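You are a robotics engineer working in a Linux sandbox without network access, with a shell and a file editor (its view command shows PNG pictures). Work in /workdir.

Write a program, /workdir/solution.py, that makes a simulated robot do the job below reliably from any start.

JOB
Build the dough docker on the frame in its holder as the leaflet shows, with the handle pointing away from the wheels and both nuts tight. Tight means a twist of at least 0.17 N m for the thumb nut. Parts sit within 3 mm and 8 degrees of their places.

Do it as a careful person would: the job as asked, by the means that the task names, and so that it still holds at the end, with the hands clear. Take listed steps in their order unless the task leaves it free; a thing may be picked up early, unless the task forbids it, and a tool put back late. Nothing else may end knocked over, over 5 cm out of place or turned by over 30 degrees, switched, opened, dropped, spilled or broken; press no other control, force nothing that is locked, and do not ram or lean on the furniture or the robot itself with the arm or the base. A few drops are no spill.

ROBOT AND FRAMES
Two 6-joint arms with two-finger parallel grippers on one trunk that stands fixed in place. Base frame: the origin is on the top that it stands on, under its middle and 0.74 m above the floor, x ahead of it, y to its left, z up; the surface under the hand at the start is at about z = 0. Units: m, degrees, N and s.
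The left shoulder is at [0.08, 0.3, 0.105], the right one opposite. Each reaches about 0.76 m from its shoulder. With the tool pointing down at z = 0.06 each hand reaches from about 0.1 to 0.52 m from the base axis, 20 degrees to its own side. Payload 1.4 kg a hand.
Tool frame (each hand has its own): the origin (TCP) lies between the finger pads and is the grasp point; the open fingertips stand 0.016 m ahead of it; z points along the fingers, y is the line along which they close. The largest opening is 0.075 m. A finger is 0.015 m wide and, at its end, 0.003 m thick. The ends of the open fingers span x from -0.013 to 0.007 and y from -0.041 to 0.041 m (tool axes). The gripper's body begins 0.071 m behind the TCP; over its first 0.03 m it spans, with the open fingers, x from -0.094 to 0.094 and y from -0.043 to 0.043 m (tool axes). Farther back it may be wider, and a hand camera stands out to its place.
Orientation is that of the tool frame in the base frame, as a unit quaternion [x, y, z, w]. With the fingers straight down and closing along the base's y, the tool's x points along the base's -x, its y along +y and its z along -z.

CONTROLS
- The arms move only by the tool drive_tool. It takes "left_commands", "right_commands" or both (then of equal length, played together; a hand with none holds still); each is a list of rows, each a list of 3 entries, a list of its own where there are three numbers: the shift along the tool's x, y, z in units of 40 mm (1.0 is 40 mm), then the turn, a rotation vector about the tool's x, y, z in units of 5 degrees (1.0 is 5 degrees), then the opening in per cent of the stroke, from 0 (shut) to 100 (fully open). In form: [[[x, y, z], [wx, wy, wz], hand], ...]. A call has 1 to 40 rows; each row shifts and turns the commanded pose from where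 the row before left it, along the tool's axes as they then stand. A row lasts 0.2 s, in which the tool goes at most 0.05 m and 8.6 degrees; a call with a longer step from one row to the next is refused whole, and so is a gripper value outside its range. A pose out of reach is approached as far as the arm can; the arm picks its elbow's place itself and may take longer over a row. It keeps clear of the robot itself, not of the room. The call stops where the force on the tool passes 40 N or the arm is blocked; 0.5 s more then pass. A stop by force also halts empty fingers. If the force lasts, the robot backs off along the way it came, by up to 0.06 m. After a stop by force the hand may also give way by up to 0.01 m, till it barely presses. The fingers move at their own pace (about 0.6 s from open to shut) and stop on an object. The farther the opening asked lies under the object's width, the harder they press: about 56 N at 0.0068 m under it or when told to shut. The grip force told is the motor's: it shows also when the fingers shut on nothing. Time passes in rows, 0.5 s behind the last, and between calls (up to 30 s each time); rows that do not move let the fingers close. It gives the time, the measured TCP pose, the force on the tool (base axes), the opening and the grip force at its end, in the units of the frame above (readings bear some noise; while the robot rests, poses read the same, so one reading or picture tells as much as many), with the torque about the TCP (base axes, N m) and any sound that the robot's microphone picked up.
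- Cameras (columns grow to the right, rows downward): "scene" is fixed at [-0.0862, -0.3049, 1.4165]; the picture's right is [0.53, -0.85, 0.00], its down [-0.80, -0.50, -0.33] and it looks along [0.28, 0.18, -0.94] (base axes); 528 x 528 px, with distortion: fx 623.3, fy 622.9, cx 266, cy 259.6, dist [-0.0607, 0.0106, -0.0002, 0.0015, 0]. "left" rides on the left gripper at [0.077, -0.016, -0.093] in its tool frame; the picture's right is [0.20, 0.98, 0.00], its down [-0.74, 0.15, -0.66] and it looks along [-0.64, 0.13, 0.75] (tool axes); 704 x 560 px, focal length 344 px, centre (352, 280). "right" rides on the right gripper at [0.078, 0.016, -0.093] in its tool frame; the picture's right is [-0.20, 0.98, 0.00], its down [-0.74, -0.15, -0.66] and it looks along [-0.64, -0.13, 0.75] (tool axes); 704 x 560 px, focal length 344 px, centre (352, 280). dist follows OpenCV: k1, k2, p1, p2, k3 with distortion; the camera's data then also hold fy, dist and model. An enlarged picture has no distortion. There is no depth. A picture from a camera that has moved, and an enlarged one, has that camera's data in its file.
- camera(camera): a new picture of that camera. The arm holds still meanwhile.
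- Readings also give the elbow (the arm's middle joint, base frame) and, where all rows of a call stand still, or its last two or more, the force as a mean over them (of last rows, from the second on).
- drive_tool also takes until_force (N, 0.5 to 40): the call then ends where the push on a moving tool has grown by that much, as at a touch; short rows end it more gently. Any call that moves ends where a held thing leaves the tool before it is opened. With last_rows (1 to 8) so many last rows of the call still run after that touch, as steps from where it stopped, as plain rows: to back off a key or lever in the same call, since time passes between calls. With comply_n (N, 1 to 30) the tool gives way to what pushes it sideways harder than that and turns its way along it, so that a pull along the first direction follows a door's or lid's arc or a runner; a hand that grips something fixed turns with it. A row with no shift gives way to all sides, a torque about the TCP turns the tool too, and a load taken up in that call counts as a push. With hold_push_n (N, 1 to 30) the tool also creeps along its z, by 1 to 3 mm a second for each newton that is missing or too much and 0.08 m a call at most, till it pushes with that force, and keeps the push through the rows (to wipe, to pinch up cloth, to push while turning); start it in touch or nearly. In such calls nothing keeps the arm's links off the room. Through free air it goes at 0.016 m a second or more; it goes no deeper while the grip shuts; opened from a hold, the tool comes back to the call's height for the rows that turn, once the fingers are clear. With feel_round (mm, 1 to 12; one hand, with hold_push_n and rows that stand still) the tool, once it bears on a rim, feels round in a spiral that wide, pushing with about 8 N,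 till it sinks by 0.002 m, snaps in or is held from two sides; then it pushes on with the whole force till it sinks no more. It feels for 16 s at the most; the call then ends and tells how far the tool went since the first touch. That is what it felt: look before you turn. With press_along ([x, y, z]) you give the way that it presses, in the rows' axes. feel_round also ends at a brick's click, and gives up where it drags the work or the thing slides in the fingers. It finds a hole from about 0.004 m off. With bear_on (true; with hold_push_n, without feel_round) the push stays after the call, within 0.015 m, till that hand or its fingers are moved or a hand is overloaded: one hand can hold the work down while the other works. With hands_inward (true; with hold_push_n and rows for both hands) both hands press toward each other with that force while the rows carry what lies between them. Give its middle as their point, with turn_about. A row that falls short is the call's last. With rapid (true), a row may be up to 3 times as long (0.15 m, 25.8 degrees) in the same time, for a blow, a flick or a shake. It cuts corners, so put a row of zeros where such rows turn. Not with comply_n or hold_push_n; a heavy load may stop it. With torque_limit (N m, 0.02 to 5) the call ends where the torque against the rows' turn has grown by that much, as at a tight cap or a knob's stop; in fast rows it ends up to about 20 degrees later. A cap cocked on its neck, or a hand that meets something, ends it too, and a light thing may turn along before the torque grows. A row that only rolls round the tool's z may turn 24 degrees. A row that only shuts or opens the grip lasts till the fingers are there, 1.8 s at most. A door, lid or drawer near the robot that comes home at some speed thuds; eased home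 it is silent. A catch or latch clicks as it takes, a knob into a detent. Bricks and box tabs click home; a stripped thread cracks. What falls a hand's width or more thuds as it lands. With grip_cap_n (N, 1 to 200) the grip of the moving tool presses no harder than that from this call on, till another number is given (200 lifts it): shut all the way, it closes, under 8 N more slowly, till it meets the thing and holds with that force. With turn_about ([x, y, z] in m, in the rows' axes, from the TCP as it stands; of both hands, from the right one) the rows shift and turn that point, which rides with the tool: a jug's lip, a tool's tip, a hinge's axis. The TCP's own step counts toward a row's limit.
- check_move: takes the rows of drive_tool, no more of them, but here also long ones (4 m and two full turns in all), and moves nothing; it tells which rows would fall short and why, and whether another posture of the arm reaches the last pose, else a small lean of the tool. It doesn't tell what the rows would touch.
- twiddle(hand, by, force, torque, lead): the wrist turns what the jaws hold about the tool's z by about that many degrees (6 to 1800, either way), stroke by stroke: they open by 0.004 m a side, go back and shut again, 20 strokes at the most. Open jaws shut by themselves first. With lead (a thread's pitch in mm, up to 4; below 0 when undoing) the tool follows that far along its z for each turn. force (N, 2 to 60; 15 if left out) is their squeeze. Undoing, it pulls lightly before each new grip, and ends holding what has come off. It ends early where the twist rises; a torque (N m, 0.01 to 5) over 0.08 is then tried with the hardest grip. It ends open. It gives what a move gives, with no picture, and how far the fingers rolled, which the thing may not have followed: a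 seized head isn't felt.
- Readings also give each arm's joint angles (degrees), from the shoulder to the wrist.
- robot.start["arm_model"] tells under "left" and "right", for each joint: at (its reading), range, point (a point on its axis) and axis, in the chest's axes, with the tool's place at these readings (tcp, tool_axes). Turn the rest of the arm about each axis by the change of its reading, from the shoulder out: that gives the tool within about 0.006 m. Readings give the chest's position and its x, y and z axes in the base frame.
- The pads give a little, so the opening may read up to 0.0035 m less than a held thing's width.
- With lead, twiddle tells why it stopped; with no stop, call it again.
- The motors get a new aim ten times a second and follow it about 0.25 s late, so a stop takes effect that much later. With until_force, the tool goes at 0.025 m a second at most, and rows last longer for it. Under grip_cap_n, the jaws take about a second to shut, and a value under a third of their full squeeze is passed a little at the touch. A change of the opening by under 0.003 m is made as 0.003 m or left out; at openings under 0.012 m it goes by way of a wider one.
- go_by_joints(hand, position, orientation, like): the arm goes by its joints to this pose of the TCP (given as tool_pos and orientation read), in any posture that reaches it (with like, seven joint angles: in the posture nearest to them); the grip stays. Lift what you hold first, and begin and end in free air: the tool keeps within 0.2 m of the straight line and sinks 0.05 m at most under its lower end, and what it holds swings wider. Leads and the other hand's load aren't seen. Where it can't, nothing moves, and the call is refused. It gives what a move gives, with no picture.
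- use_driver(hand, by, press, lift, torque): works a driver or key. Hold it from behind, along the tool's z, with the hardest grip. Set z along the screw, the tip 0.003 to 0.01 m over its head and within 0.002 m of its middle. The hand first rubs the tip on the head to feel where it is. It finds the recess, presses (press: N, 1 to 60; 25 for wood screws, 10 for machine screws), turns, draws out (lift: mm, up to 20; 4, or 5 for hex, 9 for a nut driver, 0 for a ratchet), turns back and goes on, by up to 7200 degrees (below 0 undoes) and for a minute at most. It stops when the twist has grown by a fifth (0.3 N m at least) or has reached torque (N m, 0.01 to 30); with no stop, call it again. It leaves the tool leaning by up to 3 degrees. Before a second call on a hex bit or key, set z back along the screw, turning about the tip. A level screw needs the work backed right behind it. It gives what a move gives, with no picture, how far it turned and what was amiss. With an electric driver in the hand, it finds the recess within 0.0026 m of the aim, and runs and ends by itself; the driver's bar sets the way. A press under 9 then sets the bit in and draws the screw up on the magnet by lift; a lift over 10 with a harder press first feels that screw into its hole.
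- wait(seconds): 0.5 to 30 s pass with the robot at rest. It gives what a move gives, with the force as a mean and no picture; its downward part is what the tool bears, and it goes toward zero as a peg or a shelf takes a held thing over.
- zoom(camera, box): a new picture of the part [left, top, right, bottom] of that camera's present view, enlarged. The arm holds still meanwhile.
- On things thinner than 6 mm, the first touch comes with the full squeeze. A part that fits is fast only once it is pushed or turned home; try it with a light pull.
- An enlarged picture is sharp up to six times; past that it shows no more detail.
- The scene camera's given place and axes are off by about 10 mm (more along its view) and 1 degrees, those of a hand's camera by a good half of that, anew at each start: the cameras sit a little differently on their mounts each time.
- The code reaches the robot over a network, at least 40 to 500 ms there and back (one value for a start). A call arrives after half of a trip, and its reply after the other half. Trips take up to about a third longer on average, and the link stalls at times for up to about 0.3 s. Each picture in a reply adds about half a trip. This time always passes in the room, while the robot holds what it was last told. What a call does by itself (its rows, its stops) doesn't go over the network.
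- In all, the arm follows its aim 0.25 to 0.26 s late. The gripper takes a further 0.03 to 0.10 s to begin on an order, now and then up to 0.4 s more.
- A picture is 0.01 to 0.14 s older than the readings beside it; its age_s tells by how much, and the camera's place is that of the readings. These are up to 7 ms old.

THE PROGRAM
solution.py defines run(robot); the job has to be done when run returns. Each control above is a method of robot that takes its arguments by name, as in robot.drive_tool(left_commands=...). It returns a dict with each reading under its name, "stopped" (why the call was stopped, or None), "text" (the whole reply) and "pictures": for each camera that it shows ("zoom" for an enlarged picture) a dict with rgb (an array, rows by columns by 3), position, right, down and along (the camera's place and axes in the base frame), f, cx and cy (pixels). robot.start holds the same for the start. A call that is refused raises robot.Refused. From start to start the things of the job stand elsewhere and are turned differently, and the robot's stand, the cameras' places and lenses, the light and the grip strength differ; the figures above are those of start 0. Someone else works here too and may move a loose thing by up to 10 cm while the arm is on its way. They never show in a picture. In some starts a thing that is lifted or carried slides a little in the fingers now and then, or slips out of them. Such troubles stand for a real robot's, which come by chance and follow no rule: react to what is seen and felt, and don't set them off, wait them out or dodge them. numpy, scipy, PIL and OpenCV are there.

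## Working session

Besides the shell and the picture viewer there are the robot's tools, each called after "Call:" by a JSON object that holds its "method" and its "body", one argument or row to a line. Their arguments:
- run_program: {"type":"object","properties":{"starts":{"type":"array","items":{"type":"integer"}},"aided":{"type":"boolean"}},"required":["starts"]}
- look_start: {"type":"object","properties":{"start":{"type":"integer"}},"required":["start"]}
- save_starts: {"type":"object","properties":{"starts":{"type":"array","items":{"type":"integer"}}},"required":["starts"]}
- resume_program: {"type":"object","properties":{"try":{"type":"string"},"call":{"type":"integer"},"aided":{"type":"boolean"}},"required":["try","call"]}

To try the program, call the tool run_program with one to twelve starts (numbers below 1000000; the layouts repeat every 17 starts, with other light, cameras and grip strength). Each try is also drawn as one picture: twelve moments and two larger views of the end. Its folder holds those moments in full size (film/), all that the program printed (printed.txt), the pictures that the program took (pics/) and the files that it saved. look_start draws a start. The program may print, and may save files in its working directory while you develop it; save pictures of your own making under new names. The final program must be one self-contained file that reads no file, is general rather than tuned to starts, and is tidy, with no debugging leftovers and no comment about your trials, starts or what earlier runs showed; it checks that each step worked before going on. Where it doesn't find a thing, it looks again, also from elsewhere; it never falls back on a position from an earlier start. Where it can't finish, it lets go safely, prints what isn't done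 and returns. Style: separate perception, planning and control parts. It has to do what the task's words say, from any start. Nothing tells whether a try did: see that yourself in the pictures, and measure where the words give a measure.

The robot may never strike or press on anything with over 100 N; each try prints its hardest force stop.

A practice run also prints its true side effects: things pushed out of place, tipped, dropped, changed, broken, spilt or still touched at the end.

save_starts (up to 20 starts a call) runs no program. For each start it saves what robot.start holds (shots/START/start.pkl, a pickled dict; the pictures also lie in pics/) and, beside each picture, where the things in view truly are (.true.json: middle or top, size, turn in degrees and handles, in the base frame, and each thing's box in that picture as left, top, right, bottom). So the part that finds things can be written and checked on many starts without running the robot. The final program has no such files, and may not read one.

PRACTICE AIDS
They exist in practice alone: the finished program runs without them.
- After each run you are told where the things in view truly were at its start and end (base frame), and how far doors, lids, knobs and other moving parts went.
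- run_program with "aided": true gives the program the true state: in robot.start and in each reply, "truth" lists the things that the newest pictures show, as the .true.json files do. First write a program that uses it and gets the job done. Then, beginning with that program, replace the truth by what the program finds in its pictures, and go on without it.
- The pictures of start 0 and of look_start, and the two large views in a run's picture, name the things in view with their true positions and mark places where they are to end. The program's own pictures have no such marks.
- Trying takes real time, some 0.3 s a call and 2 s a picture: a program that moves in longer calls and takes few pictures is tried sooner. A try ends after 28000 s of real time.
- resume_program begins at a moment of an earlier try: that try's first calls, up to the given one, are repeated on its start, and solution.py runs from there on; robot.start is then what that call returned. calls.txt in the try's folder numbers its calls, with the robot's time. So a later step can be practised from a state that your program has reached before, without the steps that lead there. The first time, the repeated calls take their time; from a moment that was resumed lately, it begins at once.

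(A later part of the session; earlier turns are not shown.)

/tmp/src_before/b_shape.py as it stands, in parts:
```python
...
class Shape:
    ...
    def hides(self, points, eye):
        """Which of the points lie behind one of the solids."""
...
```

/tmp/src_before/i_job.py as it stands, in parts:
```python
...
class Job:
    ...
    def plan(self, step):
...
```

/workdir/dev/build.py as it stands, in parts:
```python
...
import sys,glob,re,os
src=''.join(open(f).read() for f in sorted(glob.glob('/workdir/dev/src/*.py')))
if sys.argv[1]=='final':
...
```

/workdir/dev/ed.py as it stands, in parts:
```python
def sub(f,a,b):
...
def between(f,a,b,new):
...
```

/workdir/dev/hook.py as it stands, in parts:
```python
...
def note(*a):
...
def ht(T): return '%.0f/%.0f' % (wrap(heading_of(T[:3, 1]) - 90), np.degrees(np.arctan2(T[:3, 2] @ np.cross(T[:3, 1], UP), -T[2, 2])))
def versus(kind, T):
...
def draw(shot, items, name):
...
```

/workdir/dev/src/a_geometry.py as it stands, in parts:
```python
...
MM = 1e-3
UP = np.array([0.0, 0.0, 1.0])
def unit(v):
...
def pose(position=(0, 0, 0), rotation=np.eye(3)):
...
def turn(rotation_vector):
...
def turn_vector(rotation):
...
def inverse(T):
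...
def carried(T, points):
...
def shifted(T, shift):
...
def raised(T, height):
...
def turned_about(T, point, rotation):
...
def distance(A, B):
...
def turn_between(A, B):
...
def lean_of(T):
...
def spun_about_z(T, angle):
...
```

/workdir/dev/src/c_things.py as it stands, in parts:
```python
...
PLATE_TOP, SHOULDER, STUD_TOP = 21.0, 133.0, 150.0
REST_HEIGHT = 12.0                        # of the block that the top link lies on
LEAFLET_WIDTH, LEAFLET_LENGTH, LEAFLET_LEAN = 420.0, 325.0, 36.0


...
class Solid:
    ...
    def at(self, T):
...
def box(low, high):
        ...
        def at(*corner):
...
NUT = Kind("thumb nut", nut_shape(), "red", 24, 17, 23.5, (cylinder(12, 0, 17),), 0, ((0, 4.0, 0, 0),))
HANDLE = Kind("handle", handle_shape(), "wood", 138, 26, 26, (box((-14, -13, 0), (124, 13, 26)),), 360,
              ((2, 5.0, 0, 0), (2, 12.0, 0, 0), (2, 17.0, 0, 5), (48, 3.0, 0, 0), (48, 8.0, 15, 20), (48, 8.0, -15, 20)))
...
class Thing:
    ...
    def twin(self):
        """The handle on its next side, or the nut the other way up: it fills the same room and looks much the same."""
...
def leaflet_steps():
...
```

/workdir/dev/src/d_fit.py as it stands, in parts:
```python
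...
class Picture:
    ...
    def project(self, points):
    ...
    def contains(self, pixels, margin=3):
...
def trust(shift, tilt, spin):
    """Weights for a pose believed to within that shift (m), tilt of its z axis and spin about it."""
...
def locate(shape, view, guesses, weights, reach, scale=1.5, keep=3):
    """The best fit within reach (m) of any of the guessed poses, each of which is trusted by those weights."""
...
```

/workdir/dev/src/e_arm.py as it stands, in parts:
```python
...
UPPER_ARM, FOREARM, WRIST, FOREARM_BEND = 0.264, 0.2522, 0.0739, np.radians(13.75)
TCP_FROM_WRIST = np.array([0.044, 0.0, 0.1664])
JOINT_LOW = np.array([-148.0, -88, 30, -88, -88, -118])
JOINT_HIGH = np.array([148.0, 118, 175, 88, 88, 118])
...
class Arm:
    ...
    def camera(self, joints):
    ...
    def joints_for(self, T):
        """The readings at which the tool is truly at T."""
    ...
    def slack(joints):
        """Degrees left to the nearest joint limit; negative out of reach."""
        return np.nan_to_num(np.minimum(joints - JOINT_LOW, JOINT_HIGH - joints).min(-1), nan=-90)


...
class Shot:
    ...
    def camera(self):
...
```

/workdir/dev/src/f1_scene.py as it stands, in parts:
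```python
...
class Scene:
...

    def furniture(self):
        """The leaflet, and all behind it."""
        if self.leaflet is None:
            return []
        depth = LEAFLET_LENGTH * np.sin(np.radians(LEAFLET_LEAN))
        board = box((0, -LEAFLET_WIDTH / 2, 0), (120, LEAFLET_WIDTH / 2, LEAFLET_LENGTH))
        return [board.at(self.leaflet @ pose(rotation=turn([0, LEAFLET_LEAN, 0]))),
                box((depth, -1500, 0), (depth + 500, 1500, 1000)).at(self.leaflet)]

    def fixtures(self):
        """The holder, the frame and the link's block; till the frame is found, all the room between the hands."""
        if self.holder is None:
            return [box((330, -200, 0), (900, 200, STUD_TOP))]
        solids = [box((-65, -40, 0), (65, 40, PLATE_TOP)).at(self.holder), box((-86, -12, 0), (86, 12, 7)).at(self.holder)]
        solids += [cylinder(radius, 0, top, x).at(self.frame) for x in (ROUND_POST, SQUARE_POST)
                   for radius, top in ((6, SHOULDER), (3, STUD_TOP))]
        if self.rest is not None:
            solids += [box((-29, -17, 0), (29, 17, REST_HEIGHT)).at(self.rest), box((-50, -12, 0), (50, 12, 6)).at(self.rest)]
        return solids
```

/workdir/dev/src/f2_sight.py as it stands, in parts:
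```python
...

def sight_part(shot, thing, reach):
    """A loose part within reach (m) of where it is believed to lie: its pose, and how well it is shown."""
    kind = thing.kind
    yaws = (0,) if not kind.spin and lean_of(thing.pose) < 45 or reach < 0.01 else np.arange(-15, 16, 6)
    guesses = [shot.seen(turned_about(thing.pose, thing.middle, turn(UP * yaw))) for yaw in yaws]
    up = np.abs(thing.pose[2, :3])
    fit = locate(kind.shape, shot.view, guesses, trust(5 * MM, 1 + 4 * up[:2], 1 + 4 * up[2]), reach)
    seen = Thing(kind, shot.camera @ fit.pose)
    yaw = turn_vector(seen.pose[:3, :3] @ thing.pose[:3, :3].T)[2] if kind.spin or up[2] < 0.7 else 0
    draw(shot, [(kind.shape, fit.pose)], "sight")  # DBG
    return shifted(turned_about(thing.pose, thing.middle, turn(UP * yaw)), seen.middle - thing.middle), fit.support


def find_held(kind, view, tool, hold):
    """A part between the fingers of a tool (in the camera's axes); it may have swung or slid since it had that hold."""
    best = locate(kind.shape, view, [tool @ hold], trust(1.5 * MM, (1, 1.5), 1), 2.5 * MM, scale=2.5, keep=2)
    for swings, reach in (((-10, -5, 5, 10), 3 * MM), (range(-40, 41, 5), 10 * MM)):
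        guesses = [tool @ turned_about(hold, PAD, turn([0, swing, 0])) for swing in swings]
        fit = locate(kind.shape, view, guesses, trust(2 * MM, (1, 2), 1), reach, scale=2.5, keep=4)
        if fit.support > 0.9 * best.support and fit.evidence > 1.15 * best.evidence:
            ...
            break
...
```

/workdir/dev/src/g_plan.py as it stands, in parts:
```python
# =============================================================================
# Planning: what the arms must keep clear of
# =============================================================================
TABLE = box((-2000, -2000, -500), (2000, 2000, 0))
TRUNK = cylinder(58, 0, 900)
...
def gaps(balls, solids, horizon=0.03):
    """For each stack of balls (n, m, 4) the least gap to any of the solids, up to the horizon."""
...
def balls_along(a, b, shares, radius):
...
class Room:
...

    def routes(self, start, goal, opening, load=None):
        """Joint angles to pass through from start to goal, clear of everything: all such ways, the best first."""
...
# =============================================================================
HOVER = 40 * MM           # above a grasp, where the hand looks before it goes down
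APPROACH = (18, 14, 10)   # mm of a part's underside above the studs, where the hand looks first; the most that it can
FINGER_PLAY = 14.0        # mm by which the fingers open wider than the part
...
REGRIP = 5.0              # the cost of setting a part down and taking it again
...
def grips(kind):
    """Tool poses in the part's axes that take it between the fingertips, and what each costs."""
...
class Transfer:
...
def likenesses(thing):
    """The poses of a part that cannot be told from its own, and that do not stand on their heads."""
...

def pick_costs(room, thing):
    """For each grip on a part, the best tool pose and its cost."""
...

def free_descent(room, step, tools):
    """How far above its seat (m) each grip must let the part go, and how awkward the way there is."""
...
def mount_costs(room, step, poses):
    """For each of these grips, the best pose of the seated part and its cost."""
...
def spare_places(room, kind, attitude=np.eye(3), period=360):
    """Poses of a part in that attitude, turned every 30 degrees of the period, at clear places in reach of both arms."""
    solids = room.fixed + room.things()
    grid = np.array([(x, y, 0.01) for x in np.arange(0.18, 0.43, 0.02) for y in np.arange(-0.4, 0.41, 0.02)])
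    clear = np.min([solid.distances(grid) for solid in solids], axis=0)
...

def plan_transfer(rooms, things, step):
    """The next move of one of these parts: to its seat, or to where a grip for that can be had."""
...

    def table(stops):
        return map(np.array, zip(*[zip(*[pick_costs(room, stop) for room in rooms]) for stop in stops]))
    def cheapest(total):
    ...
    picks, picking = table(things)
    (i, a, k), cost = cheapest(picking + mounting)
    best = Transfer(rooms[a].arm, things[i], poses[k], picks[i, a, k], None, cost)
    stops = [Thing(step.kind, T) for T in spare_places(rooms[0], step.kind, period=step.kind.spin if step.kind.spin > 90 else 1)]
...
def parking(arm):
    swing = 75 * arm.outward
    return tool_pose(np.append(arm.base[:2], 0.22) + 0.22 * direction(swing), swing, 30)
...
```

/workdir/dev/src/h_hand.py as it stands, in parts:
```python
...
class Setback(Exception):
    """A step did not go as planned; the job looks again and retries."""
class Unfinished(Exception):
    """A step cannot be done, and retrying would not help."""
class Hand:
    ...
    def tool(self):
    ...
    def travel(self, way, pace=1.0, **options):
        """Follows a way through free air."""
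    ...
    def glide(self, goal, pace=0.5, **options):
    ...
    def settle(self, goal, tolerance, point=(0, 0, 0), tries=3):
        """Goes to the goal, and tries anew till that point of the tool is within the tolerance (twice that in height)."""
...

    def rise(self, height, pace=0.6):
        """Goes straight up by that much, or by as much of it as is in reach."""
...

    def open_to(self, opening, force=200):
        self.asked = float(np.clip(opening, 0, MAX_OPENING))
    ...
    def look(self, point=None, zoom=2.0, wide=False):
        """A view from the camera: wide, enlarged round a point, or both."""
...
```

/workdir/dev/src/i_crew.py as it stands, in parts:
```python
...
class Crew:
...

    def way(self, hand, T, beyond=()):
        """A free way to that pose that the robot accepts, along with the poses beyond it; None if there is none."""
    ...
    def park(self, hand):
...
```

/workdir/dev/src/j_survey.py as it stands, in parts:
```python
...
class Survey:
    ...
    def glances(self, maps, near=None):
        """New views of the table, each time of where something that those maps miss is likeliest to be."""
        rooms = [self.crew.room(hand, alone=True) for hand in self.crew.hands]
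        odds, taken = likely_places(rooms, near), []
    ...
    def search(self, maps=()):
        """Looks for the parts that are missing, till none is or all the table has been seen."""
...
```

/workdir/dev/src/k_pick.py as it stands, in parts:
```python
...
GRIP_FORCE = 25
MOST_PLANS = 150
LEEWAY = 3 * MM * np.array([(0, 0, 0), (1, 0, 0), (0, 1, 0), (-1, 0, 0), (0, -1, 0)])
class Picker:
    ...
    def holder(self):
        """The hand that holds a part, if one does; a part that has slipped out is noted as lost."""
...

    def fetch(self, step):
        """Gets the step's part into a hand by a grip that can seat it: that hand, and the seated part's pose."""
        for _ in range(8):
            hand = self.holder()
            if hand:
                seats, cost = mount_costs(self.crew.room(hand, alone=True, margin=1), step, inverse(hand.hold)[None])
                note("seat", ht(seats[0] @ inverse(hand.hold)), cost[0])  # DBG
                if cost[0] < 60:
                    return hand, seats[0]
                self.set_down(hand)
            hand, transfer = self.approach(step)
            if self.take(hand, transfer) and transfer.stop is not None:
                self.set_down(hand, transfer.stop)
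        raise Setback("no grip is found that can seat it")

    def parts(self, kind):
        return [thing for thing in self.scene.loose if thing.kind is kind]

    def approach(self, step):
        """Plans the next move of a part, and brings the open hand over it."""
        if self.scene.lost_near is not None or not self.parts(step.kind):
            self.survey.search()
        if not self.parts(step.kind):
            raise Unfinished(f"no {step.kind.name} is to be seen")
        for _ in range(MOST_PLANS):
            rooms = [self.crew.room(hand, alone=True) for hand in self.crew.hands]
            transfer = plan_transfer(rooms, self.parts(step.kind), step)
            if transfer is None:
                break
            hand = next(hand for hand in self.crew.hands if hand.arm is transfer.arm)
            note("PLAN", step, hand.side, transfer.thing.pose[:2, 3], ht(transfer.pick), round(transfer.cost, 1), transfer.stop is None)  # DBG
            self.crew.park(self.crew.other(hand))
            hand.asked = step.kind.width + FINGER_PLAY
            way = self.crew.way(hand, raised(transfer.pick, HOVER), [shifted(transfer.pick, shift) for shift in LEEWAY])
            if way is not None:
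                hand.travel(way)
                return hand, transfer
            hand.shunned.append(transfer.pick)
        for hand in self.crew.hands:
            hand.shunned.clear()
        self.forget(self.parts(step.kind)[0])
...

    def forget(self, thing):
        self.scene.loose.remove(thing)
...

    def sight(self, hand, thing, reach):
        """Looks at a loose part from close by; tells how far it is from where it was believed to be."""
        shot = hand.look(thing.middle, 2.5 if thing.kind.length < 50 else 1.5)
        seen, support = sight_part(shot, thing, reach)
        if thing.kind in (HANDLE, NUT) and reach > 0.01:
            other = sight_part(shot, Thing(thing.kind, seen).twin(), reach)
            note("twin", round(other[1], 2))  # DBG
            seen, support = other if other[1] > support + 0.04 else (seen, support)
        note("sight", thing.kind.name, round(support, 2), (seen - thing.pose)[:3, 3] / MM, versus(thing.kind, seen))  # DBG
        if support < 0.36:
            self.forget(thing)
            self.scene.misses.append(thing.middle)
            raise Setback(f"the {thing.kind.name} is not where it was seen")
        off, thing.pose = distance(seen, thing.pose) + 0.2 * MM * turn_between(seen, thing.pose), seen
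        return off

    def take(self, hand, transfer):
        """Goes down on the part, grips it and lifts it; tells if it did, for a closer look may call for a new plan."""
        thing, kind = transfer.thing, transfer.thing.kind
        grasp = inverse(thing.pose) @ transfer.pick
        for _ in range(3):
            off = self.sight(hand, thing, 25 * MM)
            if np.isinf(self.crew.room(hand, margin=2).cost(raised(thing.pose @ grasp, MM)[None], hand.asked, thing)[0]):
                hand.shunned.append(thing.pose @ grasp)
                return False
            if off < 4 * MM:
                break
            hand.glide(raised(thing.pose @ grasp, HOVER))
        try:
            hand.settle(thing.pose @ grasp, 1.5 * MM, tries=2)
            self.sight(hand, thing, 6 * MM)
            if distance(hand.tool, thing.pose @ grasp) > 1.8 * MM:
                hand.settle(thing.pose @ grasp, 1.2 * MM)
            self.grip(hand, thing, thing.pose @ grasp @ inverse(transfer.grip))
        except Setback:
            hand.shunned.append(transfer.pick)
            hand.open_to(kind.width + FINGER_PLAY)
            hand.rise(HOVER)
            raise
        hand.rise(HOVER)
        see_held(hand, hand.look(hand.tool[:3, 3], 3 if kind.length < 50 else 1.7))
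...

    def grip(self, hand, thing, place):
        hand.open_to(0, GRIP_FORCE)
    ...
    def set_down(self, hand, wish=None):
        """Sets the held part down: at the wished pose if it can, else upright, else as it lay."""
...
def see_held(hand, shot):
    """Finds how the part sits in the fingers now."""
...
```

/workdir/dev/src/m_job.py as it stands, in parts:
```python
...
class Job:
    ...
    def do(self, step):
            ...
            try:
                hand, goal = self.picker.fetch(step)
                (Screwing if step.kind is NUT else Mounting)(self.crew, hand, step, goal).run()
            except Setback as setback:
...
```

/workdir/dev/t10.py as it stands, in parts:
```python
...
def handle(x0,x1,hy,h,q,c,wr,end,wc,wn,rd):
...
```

```bash
cd /workdir/dev && export OMP_NUM_THREADS=1 && cat > /tmp/e5.py <<'E'
import sys; sys.path.insert(0,'/workdir/dev')
from ed import *
# --- the stretch of the arm counts like a joint's limit
sub('e_arm.py','JOINT_LOW = np.array([-148.0, -88, 30, -88, -88, -118])','JOINT_LOW = np.array([-148.0, -88, 2, -88, -88, -118])')
sub('e_arm.py','''        """Degrees left to the nearest joint limit; negative out of reach."""
        return np.nan_to_num(np.minimum(joints - JOINT_LOW, JOINT_HIGH - joints).min(-1), nan=-90)
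''','''        """Degrees left to the nearest joint limit, or steps of 3 mm to the arm's full stretch; negative out of reach."""
        short = (UPPER_ARM + FOREARM) * (1 - np.cos((np.radians(joints[..., 2]) - FOREARM_BEND) / 2))
        limits = np.minimum(joints - JOINT_LOW, JOINT_HIGH - joints).min(-1)
        return np.nan_to_num(np.minimum(limits, short / (3 * MM) - 0.7), nan=-90)
''')
# --- the side wall
between('f1_scene.py','    def furniture(self):','    def fixtures(self):','''    def furniture(self):
        """The leaflet with all behind it, and the wall along the table's right end."""
        solids = []
        if self.leaflet is not None:
            depth = LEAFLET_LENGTH * np.sin(np.radians(LEAFLET_LEAN))
            board = box((0, -LEAFLET_WIDTH / 2, 0), (120, LEAFLET_WIDTH / 2, LEAFLET_LENGTH))
            solids += [board.at(self.leaflet @ pose(rotation=turn([0, LEAFLET_LEAN, 0]))),
                       box((depth, -1500, 0), (depth + 500, 1500, 1000)).at(self.leaflet)]
        if self.holder is not None:
            rightward = spun_about_z(self.holder, 180 * (self.holder[1, 0] > 0))
            solids.append(box((TABLE_END + 55, -1500, 0), (1500, 1500, 1000)).at(rightward))
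        return solids

''')
sub('c_things.py','LEAFLET_WIDTH, LEAFLET_LENGTH','TABLE_END = 600.0                         # from the holder, to either side\nLEAFLET_WIDTH, LEAFLET_LENGTH') if 0 else None
sub('c_things.py','REST_HEIGHT = 12.0                        # of the block that the top link lies on\n','REST_HEIGHT = 12.0                        # of the block that the top link lies on\nTABLE_END = 600.0                         # from the holder, to either side\n')
sub('g_plan.py','    swing = 75 * arm.outward','    swing = 55 * arm.outward')
# --- line of sight and slanting ways out
sub('g_plan.py','''    def routes(self, start''','''    def hindrance(self, tools, thing):
        """How badly other things stand between the camera and a part, from each pose; infinite if they hide it."""
        eyes = (tools @ self.arm.camera_in_tool)[:, :3, 3]
        line = balls_along(np.broadcast_to(thing.middle, eyes.shape), eyes, np.linspace(0.15, 1, 12), 0.0)
        gap = gaps(line, self.fixed + self.things(but=thing)) / MM
        return np.where(gap > 0, 4 * np.maximum(1 - gap / 10, 0), np.inf)

    def routes(self, start''')
between('g_plan.py','def pick_costs(room, thing):','def free_descent(','''def ways_out(room, thing, tools):
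    """For each grasp the shift to where the hand looks first, straight up or else slanting back, and its cost."""
    slanting = HOVER * (0.7 * UP - 1.1 * unit(tools[:, :3, 2] * (1, 1, 0)))
    outs, cost = np.zeros((len(tools), 3)), np.full(len(tools), np.inf)
    for shifts, extra in ((np.broadcast_to(HOVER * UP, outs.shape), 0), (slanting, 8)):
        left = np.isinf(cost)
        outs[left] = shifts[left]
        poses = np.repeat(tools[None, left], 2, axis=0)
        poses[..., :3, 3] += np.multiply.outer((0.5, 1), outs[left])
        cost[left] = (0.3 * room.cost(poses, thing.kind.width + FINGER_PLAY, thing).sum(0)
                      + room.hindrance(poses[1], thing) + extra)
    return outs, cost


def pick_costs(room, thing):
    """For each grip on a part, the best tool pose and its cost."""
    kind = thing.kind
    poses, costs = grips(kind)
    tools = likenesses(thing)[None] @ poses[:, None]
    cost = room.cost(tools, kind.width + FINGER_PLAY, thing) + 100 * (tools[..., 2, 1] - poses[:, None, 2, 1]) ** 2
    fine = np.isfinite(cost)
    cost[fine] += room.hindrance(tools[fine], thing) + ways_out(room, thing, tools[fine])[1]
    return tools[np.arange(len(poses)), cost.argmin(1)], cost.min(1) + costs / 2


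''')
sub('g_plan.py','HOVER = 40 * MM           # above a grasp, where the hand looks before it goes down','HOVER = 40 * MM           # from a grasp to where the hand looks before it goes down')
# --- spare places are not under the handle
sub('g_plan.py','''    solids = room.fixed + room.things()
    grid''','''    handle = next(step for step in leaflet_steps() if step.kind is HANDLE)
    solids = room.fixed + room.things() + Thing(HANDLE, room.scene.frame @ pose((handle.x * MM, 0, 0))).solids()
    grid''')
between('g_plan.py','def plan_transfer(rooms, things, step):','    def table(stops):','''def plan_transfer(rooms, things, step, aside=False):
    """The next move of one of these parts: to its seat, or aside to where a grip for that can be had."""
    poses, costs = grips(step.kind)
    mounting = np.array([mount_costs(room, step, poses)[1] for room in rooms]) + costs / 2

''')
sub('g_plan.py','''    (i, a, k), cost = cheapest(picking + mounting)
''','''    (i, a, k), cost = cheapest(picking + (np.inf if aside else mounting))
''')
sub('g_plan.py','''

# =============================================================================
# Planning: places to wait''','''

def shut_in_by(rooms, step):
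    """A loose part that would be much harder to take once the step is done; None if there is none."""
    scene = rooms[0].scene
    things = [thing for thing in scene.loose if thing.kind is not step.kind]

    def hardness():
        return np.array([min(pick_costs(room, thing)[1].min() for room in rooms) for thing in things])

    now = hardness()
    scene.mounted.append(Thing(step.kind, scene.frame @ step.seat))
    later = hardness()
    scene.mounted.pop()
    return next(itertools.compress(things, later > now + REGRIP), None)


# =============================================================================
# Planning: places to wait''')
# --- the picker
between('k_pick.py','    def fetch(self, step):','    def forget(self, thing):','''    def fetch(self, step):
        """Gets the step's part into a hand by a grip that can seat it: that hand, and the seated part's pose."""
        for _ in range(8):
            hand = self.holder()
            if hand and hand.held is step.kind:
                for margin in (3, 1):
                    seats, cost = mount_costs(self.crew.room(hand, True, margin), step, inverse(hand.hold)[None])
                    note("seat", ht(seats[0] @ inverse(hand.hold)), cost[0])  # DBG
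                    if cost[0] < 60:
                        return hand, seats[0]
            if hand:
                self.set_down(hand)
            self.move(step)
        raise Setback("no grip is found that can seat it")

    def clear_way(self, step):
        """Sets aside the parts that the step would shut in."""
        for _ in range(4):
            thing = None if self.holder() else shut_in_by(self.crew.rooms(), step)
            if thing is None:
                return
            self.move(next(later for later in leaflet_steps() if later.kind is thing.kind), aside=thing)

    def move(self, step, aside=None):
        """Takes up a part for the step, or the one that is to go aside, and sets it down again if the plan says so."""
        hand, transfer, out = self.approach(step, aside)
        if self.take(hand, transfer, out) and transfer.stop is not None:
            self.set_down(hand, transfer.stop)

    def parts(self, kind):
        return [thing for thing in self.scene.loose if thing.kind is kind]

    def approach(self, step, aside):
        """Plans the next move of a part and brings the open hand over it: the hand, the plan and the way out."""
        if self.scene.lost_near is not None or not self.parts(step.kind):
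            self.survey.search()
        things = [aside] if aside else self.parts(step.kind)
        if not things:
            raise Unfinished(f"no {step.kind.name} is to be seen")
        for margin in (3, 1):
            for _ in range(MOST_PLANS):
                rooms = self.crew.rooms(margin)
                transfer = plan_transfer(rooms, things, step, bool(aside))
                if transfer is None:
                    break
                hand, room = next(pair for pair in zip(self.crew.hands, rooms) if pair[0].arm is transfer.arm)
                out = ways_out(room, transfer.thing, transfer.pick[None])[0][0]
                note("PLAN", step, hand.side, transfer.thing.pose[:2, 3] / MM, ht(transfer.pick), round(transfer.cost, 1), transfer.stop is None, margin, out / MM)  # DBG
                self.crew.park(self.crew.other(hand))
                hand.asked = step.kind.width + FINGER_PLAY
                way = self.crew.way(hand, shifted(transfer.pick, out), [shifted(transfer.pick, shift) for shift in LEEWAY])
                if way is not None:
                    hand.travel(way)
                    return hand, transfer, out
                hand.shunned.append(transfer.pick)
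        for hand in self.crew.hands:
            hand.shunned.clear()
        self.forget(things[0])
        raise Setback(f"no hand can take the {step.kind.name} where it is thought to lie")

''')
between('k_pick.py','    def sight(self, hand, thing, reach):','    def grip(self','''    def sight(self, hand, thing, reach):
        """Looks at a loose part from close by; tells how far it is from where it was believed to be."""
        shot = hand.look(thing.middle, 2.5 if thing.kind.length < 50 else 1.5, wide=thing.kind is HANDLE)
        seen, support = sight_part(shot, thing, reach)
        note("sight", thing.kind.name, round(support, 2), (seen - thing.pose)[:3, 3] / MM, versus(thing.kind, seen))  # DBG
        if support < 0.36:
            self.forget(thing)
            self.scene.misses.append(thing.middle)
            raise Setback(f"the {thing.kind.name} is not where it was seen")
        off, thing.pose = distance(seen, thing.pose) + 0.2 * MM * turn_between(seen, thing.pose), seen
        return off

    def take(self, hand, transfer, out):
        """Goes down on the part, grips it and lifts it; tells if it did, for a closer look may call for a new plan."""
        thing, kind = transfer.thing, transfer.thing.kind
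        grasp = inverse(thing.pose) @ transfer.pick
        try:
            for _ in range(3):
                off = self.sight(hand, thing, 25 * MM)
                if np.isinf(self.crew.room(hand, margin=0.5).cost(raised(thing.pose @ grasp, MM)[None], hand.asked, thing)[0]):
                    hand.shunned.append(transfer.pick)
                    return False
                if off < 4 * MM:
                    break
                hand.glide(shifted(thing.pose @ grasp, out))
            hand.settle(thing.pose @ grasp, 1.5 * MM, tries=2)
            self.sight(hand, thing, 6 * MM)
            if distance(hand.tool, thing.pose @ grasp) > 1.8 * MM:
                hand.settle(thing.pose @ grasp, 1.2 * MM)
            self.grip(hand, thing, thing.pose @ grasp @ inverse(transfer.grip))
        except Setback:
            hand.shunned.append(transfer.pick)
            hand.open_to(kind.width + FINGER_PLAY)
            hand.shift(out * (hand.tool[2, 3] < transfer.pick[2, 3] + out[2] / 2))
            raise
        hand.shift(out)
        see_held(hand, hand.look(hand.tool[:3, 3], 3 if kind.length < 50 else 1.7))
        return True

''')
sub('k_pick.py','MOST_PLANS = 150','MOST_PLANS = 80')
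sub('k_pick.py','                hand.rise(HOVER)\n                return','                hand.shift(HOVER * UP)\n                return')
between('h_hand.py','    def rise(self, height, pace=0.6):','    def open_to(','''    def shift(self, shift, pace=0.6):
        """Goes straight by that shift, or by as much of it as is in reach."""
        joints = self.arm.joints_for(np.array([shifted(self.tool, share * shift) for share in np.linspace(0, 1, 12)]))
        reached = int(np.cumprod(self.arm.slack(joints) > -0.5).sum())
        if np.linalg.norm(shift) > MM and reached > 1:
            self.travel(joints[1:reached], pace)

    def rise(self, height, pace=0.6):
        self.shift(max(height, 0) * UP, pace)

''')
sub('k_pick.py','hand.shift(HOVER * UP)','hand.rise(HOVER)')
sub('i_crew.py','''    def way(self, hand''','''    def rooms(self, margin=3.0):
        return [self.room(hand, True, margin) for hand in self.hands]

    def way(self, hand''')
sub('j_survey.py','rooms = [self.crew.room(hand, alone=True) for hand in self.crew.hands]','rooms = self.crew.rooms()')
sub('m_job.py','''                hand, goal = self.picker.fetch(step)
''','''                if step.kind is HANDLE:
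                    self.picker.clear_way(step)
                hand, goal = self.picker.fetch(step)
''')
# --- sighting a loose part
between('f2_sight.py','def sight_part(shot, thing, reach):','def find_held(','''def fit_loose(shot, thing, reach):
    """A fit of a loose part within reach (m) of where it is believed to lie."""
    kind, far = thing.kind, reach > 0.01
    yaws = np.arange(-15, 16, 6) if far and (kind.spin or lean_of(thing.pose) > 45) else (0,)
    slides = (0, -0.03, 0.03) if far and kind is HANDLE else (0,)
    guesses = [shot.seen(turned_about(thing.pose, thing.middle, turn(UP * yaw)) @ pose((slide, 0, 0)))
               for slide in slides for yaw in yaws]
    up = np.abs(thing.pose[2, :3])
    fit = locate(kind.shape, shot.view, guesses, trust(5 * MM, 1 + 4 * up[:2], 1 + 4 * up[2]), reach, keep=3 * len(slides))
    draw(shot, [(kind.shape, fit.pose)], "sight")  # DBG
    return fit


def shows_bore(shot, T):
    """Whether the upper face of the handle's socket, seen at pose T, has the dark bore in it; None if it is hidden."""
    picture, up = shot.view.pictures[-1], shot.camera[2, :3]
    square = np.stack(np.meshgrid(*[np.arange(-10, 10.1, 1)] * 2), axis=-1).reshape(-1, 2)
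    points = carried(T, 13 * MM * UP) + 13 * MM * up + square * MM @ np.array([T[:3, 0], np.cross(up, T[:3, 0])])
    pixels, size = picture.project(points), np.abs(square).max(1)
    if not picture.contains(pixels).all() or shot.view.blind.hides(points, np.zeros(3)).mean() > 0.2:
        return None
    light = picture.rgb[tuple(pixels.round().astype(int).T[::-1])].mean(1) + 5
    note("bore", np.percentile(light[size <= 4], 25) / np.median(light[size >= 8]))  # DBG
    return np.percentile(light[size <= 4], 25) < 0.75 * np.median(light[size >= 8])


def sight_part(shot, thing, reach):
    """A loose part within reach (m) of where it is believed to lie: its pose, and how well it is shown."""
    kind, fit = thing.kind, fit_loose(shot, thing, reach)
    if kind is NUT and reach > 0.01:
        other = fit_loose(shot, thing.twin(), reach)
        thing, fit = (thing.twin(), other) if other.support > fit.support + 0.04 else (thing, fit)
    seen, standing = Thing(kind, shot.camera @ fit.pose), abs(thing.pose[2, 2]) > 0.7
    yaw = turn_vector(seen.pose[:3, :3] @ thing.pose[:3, :3].T)[2] if kind.spin or not standing else 0
    if kind is HANDLE and reach > 0.01 and shows_bore(shot, fit.pose) not in (None, standing):
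        thing = thing.twin()
    return shifted(turned_about(thing.pose, thing.middle, turn(UP * yaw)), seen.middle - thing.middle), fit.support


''')
E
python /tmp/e5.py && python build.py final && python lint.py && python t48.py | grep -v -E " (90|110) "
```

```text
2483 lines
longest line 139
wheel 68 52   | l m3 -252/-25 c31 n5  | l m1 -252/-25 c31 n5  | r m3 -  | r m1 -
spacer ring 58 -8   | l m3   50/-35 c33 n9  | l m1   50/-35 c33 n11  | r m3 -  | r m1 -220/ 50 c78 n6
spacer ring 62 -35   | l m3   30/-35 c29 n10  | l m1   30/-35 c29 n14  | r m3 -220/ 50 c64 n4  | r m1 -220/ 50 c64 n8
spacer ring 75 -55   | l m3    0/-20 c26 n15  | l m1    0/-20 c26 n16  | r m3 -240/ 45 c56 n8  | r m1 -240/ 45 c56 n10
spacer ring 80 0   | l m3   50/-15 c17 n15  | l m1   30/-35 c15 n16  | r m3 -230/ 50 c62 n1  | r m1 -230/ 50 c62 n4
wheel 58 -8   | l m3   36/-40 c35 n2  | l m1   36/-40 c35 n5  | r m3 -  | r m1  -36/-40 c80 n1
wheel 62 -35   | l m3    0/-40 c31 n2  | l m1    0/-40 c31 n4  | r m3 -216/ 50 c61 n3  | r m1 -216/ 50 c61 n3
wheel 75 -55   | l m3    0/-25 c25 n6  | l m1    0/-25 c25 n6  | r m3 -252/ 50 c54 n4  | r m1 -252/ 50 c54 n5
wheel 80 0   | l m3   36/-30 c21 n8  | l m1   36/-40 c19 n8  | r m3 -  | r m1 -
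sleeve 58 -8   | l m3   40/-45 c29 n3  | l m1   40/-45 c29 n4  | r m3 -220/ 60 c53 n3  | r m1 -220/ 60 c53 n9
sleeve 62 -35   | l m3   10/-40 c26 n5  | l m1   10/-40 c26 n9  | r m3 -220/ 60 c43 n9  | r m1 -220/ 60 c43 n14
sleeve 75 -55   | l m3  -20/-30 c22 n15  | l m1  -20/-30 c22 n17  | r m3 -240/ 55 c35 n16  | r m1 -240/ 55 c35 n16
sleeve 80 0   | l m3   50/-15 c17 n19  | l m1    0/-45 c14 n19  | r m3 -230/ 60 c44 n7  | r m1 -230/ 60 c44 n9
thumb nut 58 -8   | l m3   40/-40 c32 n5  | l m1   40/-40 c32 n6  | r m3 -  | r m1 -220/ 50 c78 n3
thumb nut 62 -35   | l m3   20/-35 c28 n5  | l m1   20/-35 c28 n7  | r m3 -220/ 50 c62 n3  | r m1 -220/ 50 c62 n4
thumb nut 75 -55   | l m3    0/-20 c26 n8  | l m1    0/-20 c26 n8  | r m3 -240/ 45 c55 n5  | r m1 -240/ 45 c55 n5
thumb nut 80 0   | l m3   10/-40 c16 n8  | l m1   30/-35 c15 n8  | r m3 -230/ 50 c60 n1  | r m1 -230/ 50 c60 n2
```

```bash
cd /workdir/dev && wc -l src/*.py && ls /workdir/runs | tail -20 && nproc && free -g
```

```text
   113 src/a_geometry.py
   118 src/b_shape.py
   209 src/c_things.py
   189 src/d_fit.py
   223 src/e_arm.py
    64 src/f1_scene.py
    97 src/f2_sight.py
   175 src/f3_find.py
   451 src/g_plan.py
   180 src/h_hand.py
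    52 src/i_crew.py
   124 src/j_survey.py
   169 src/k_pick.py
   299 src/l_mount.py
    55 src/m_job.py
  2518 total
016_start7
017_start0
017_start15
017_start7
018_start0
018_start11
018_start7
019_start0
020_start0
020_start7
021_start7
022_start7
023_start11
023_start13
023_start15
023_start16
023_start2
023_start5
024_start5
025_start5
2
               total        used        free      shared  buff/cache   available
Mem:               3           0           3           0           0           3
Swap:              0           0           0
```

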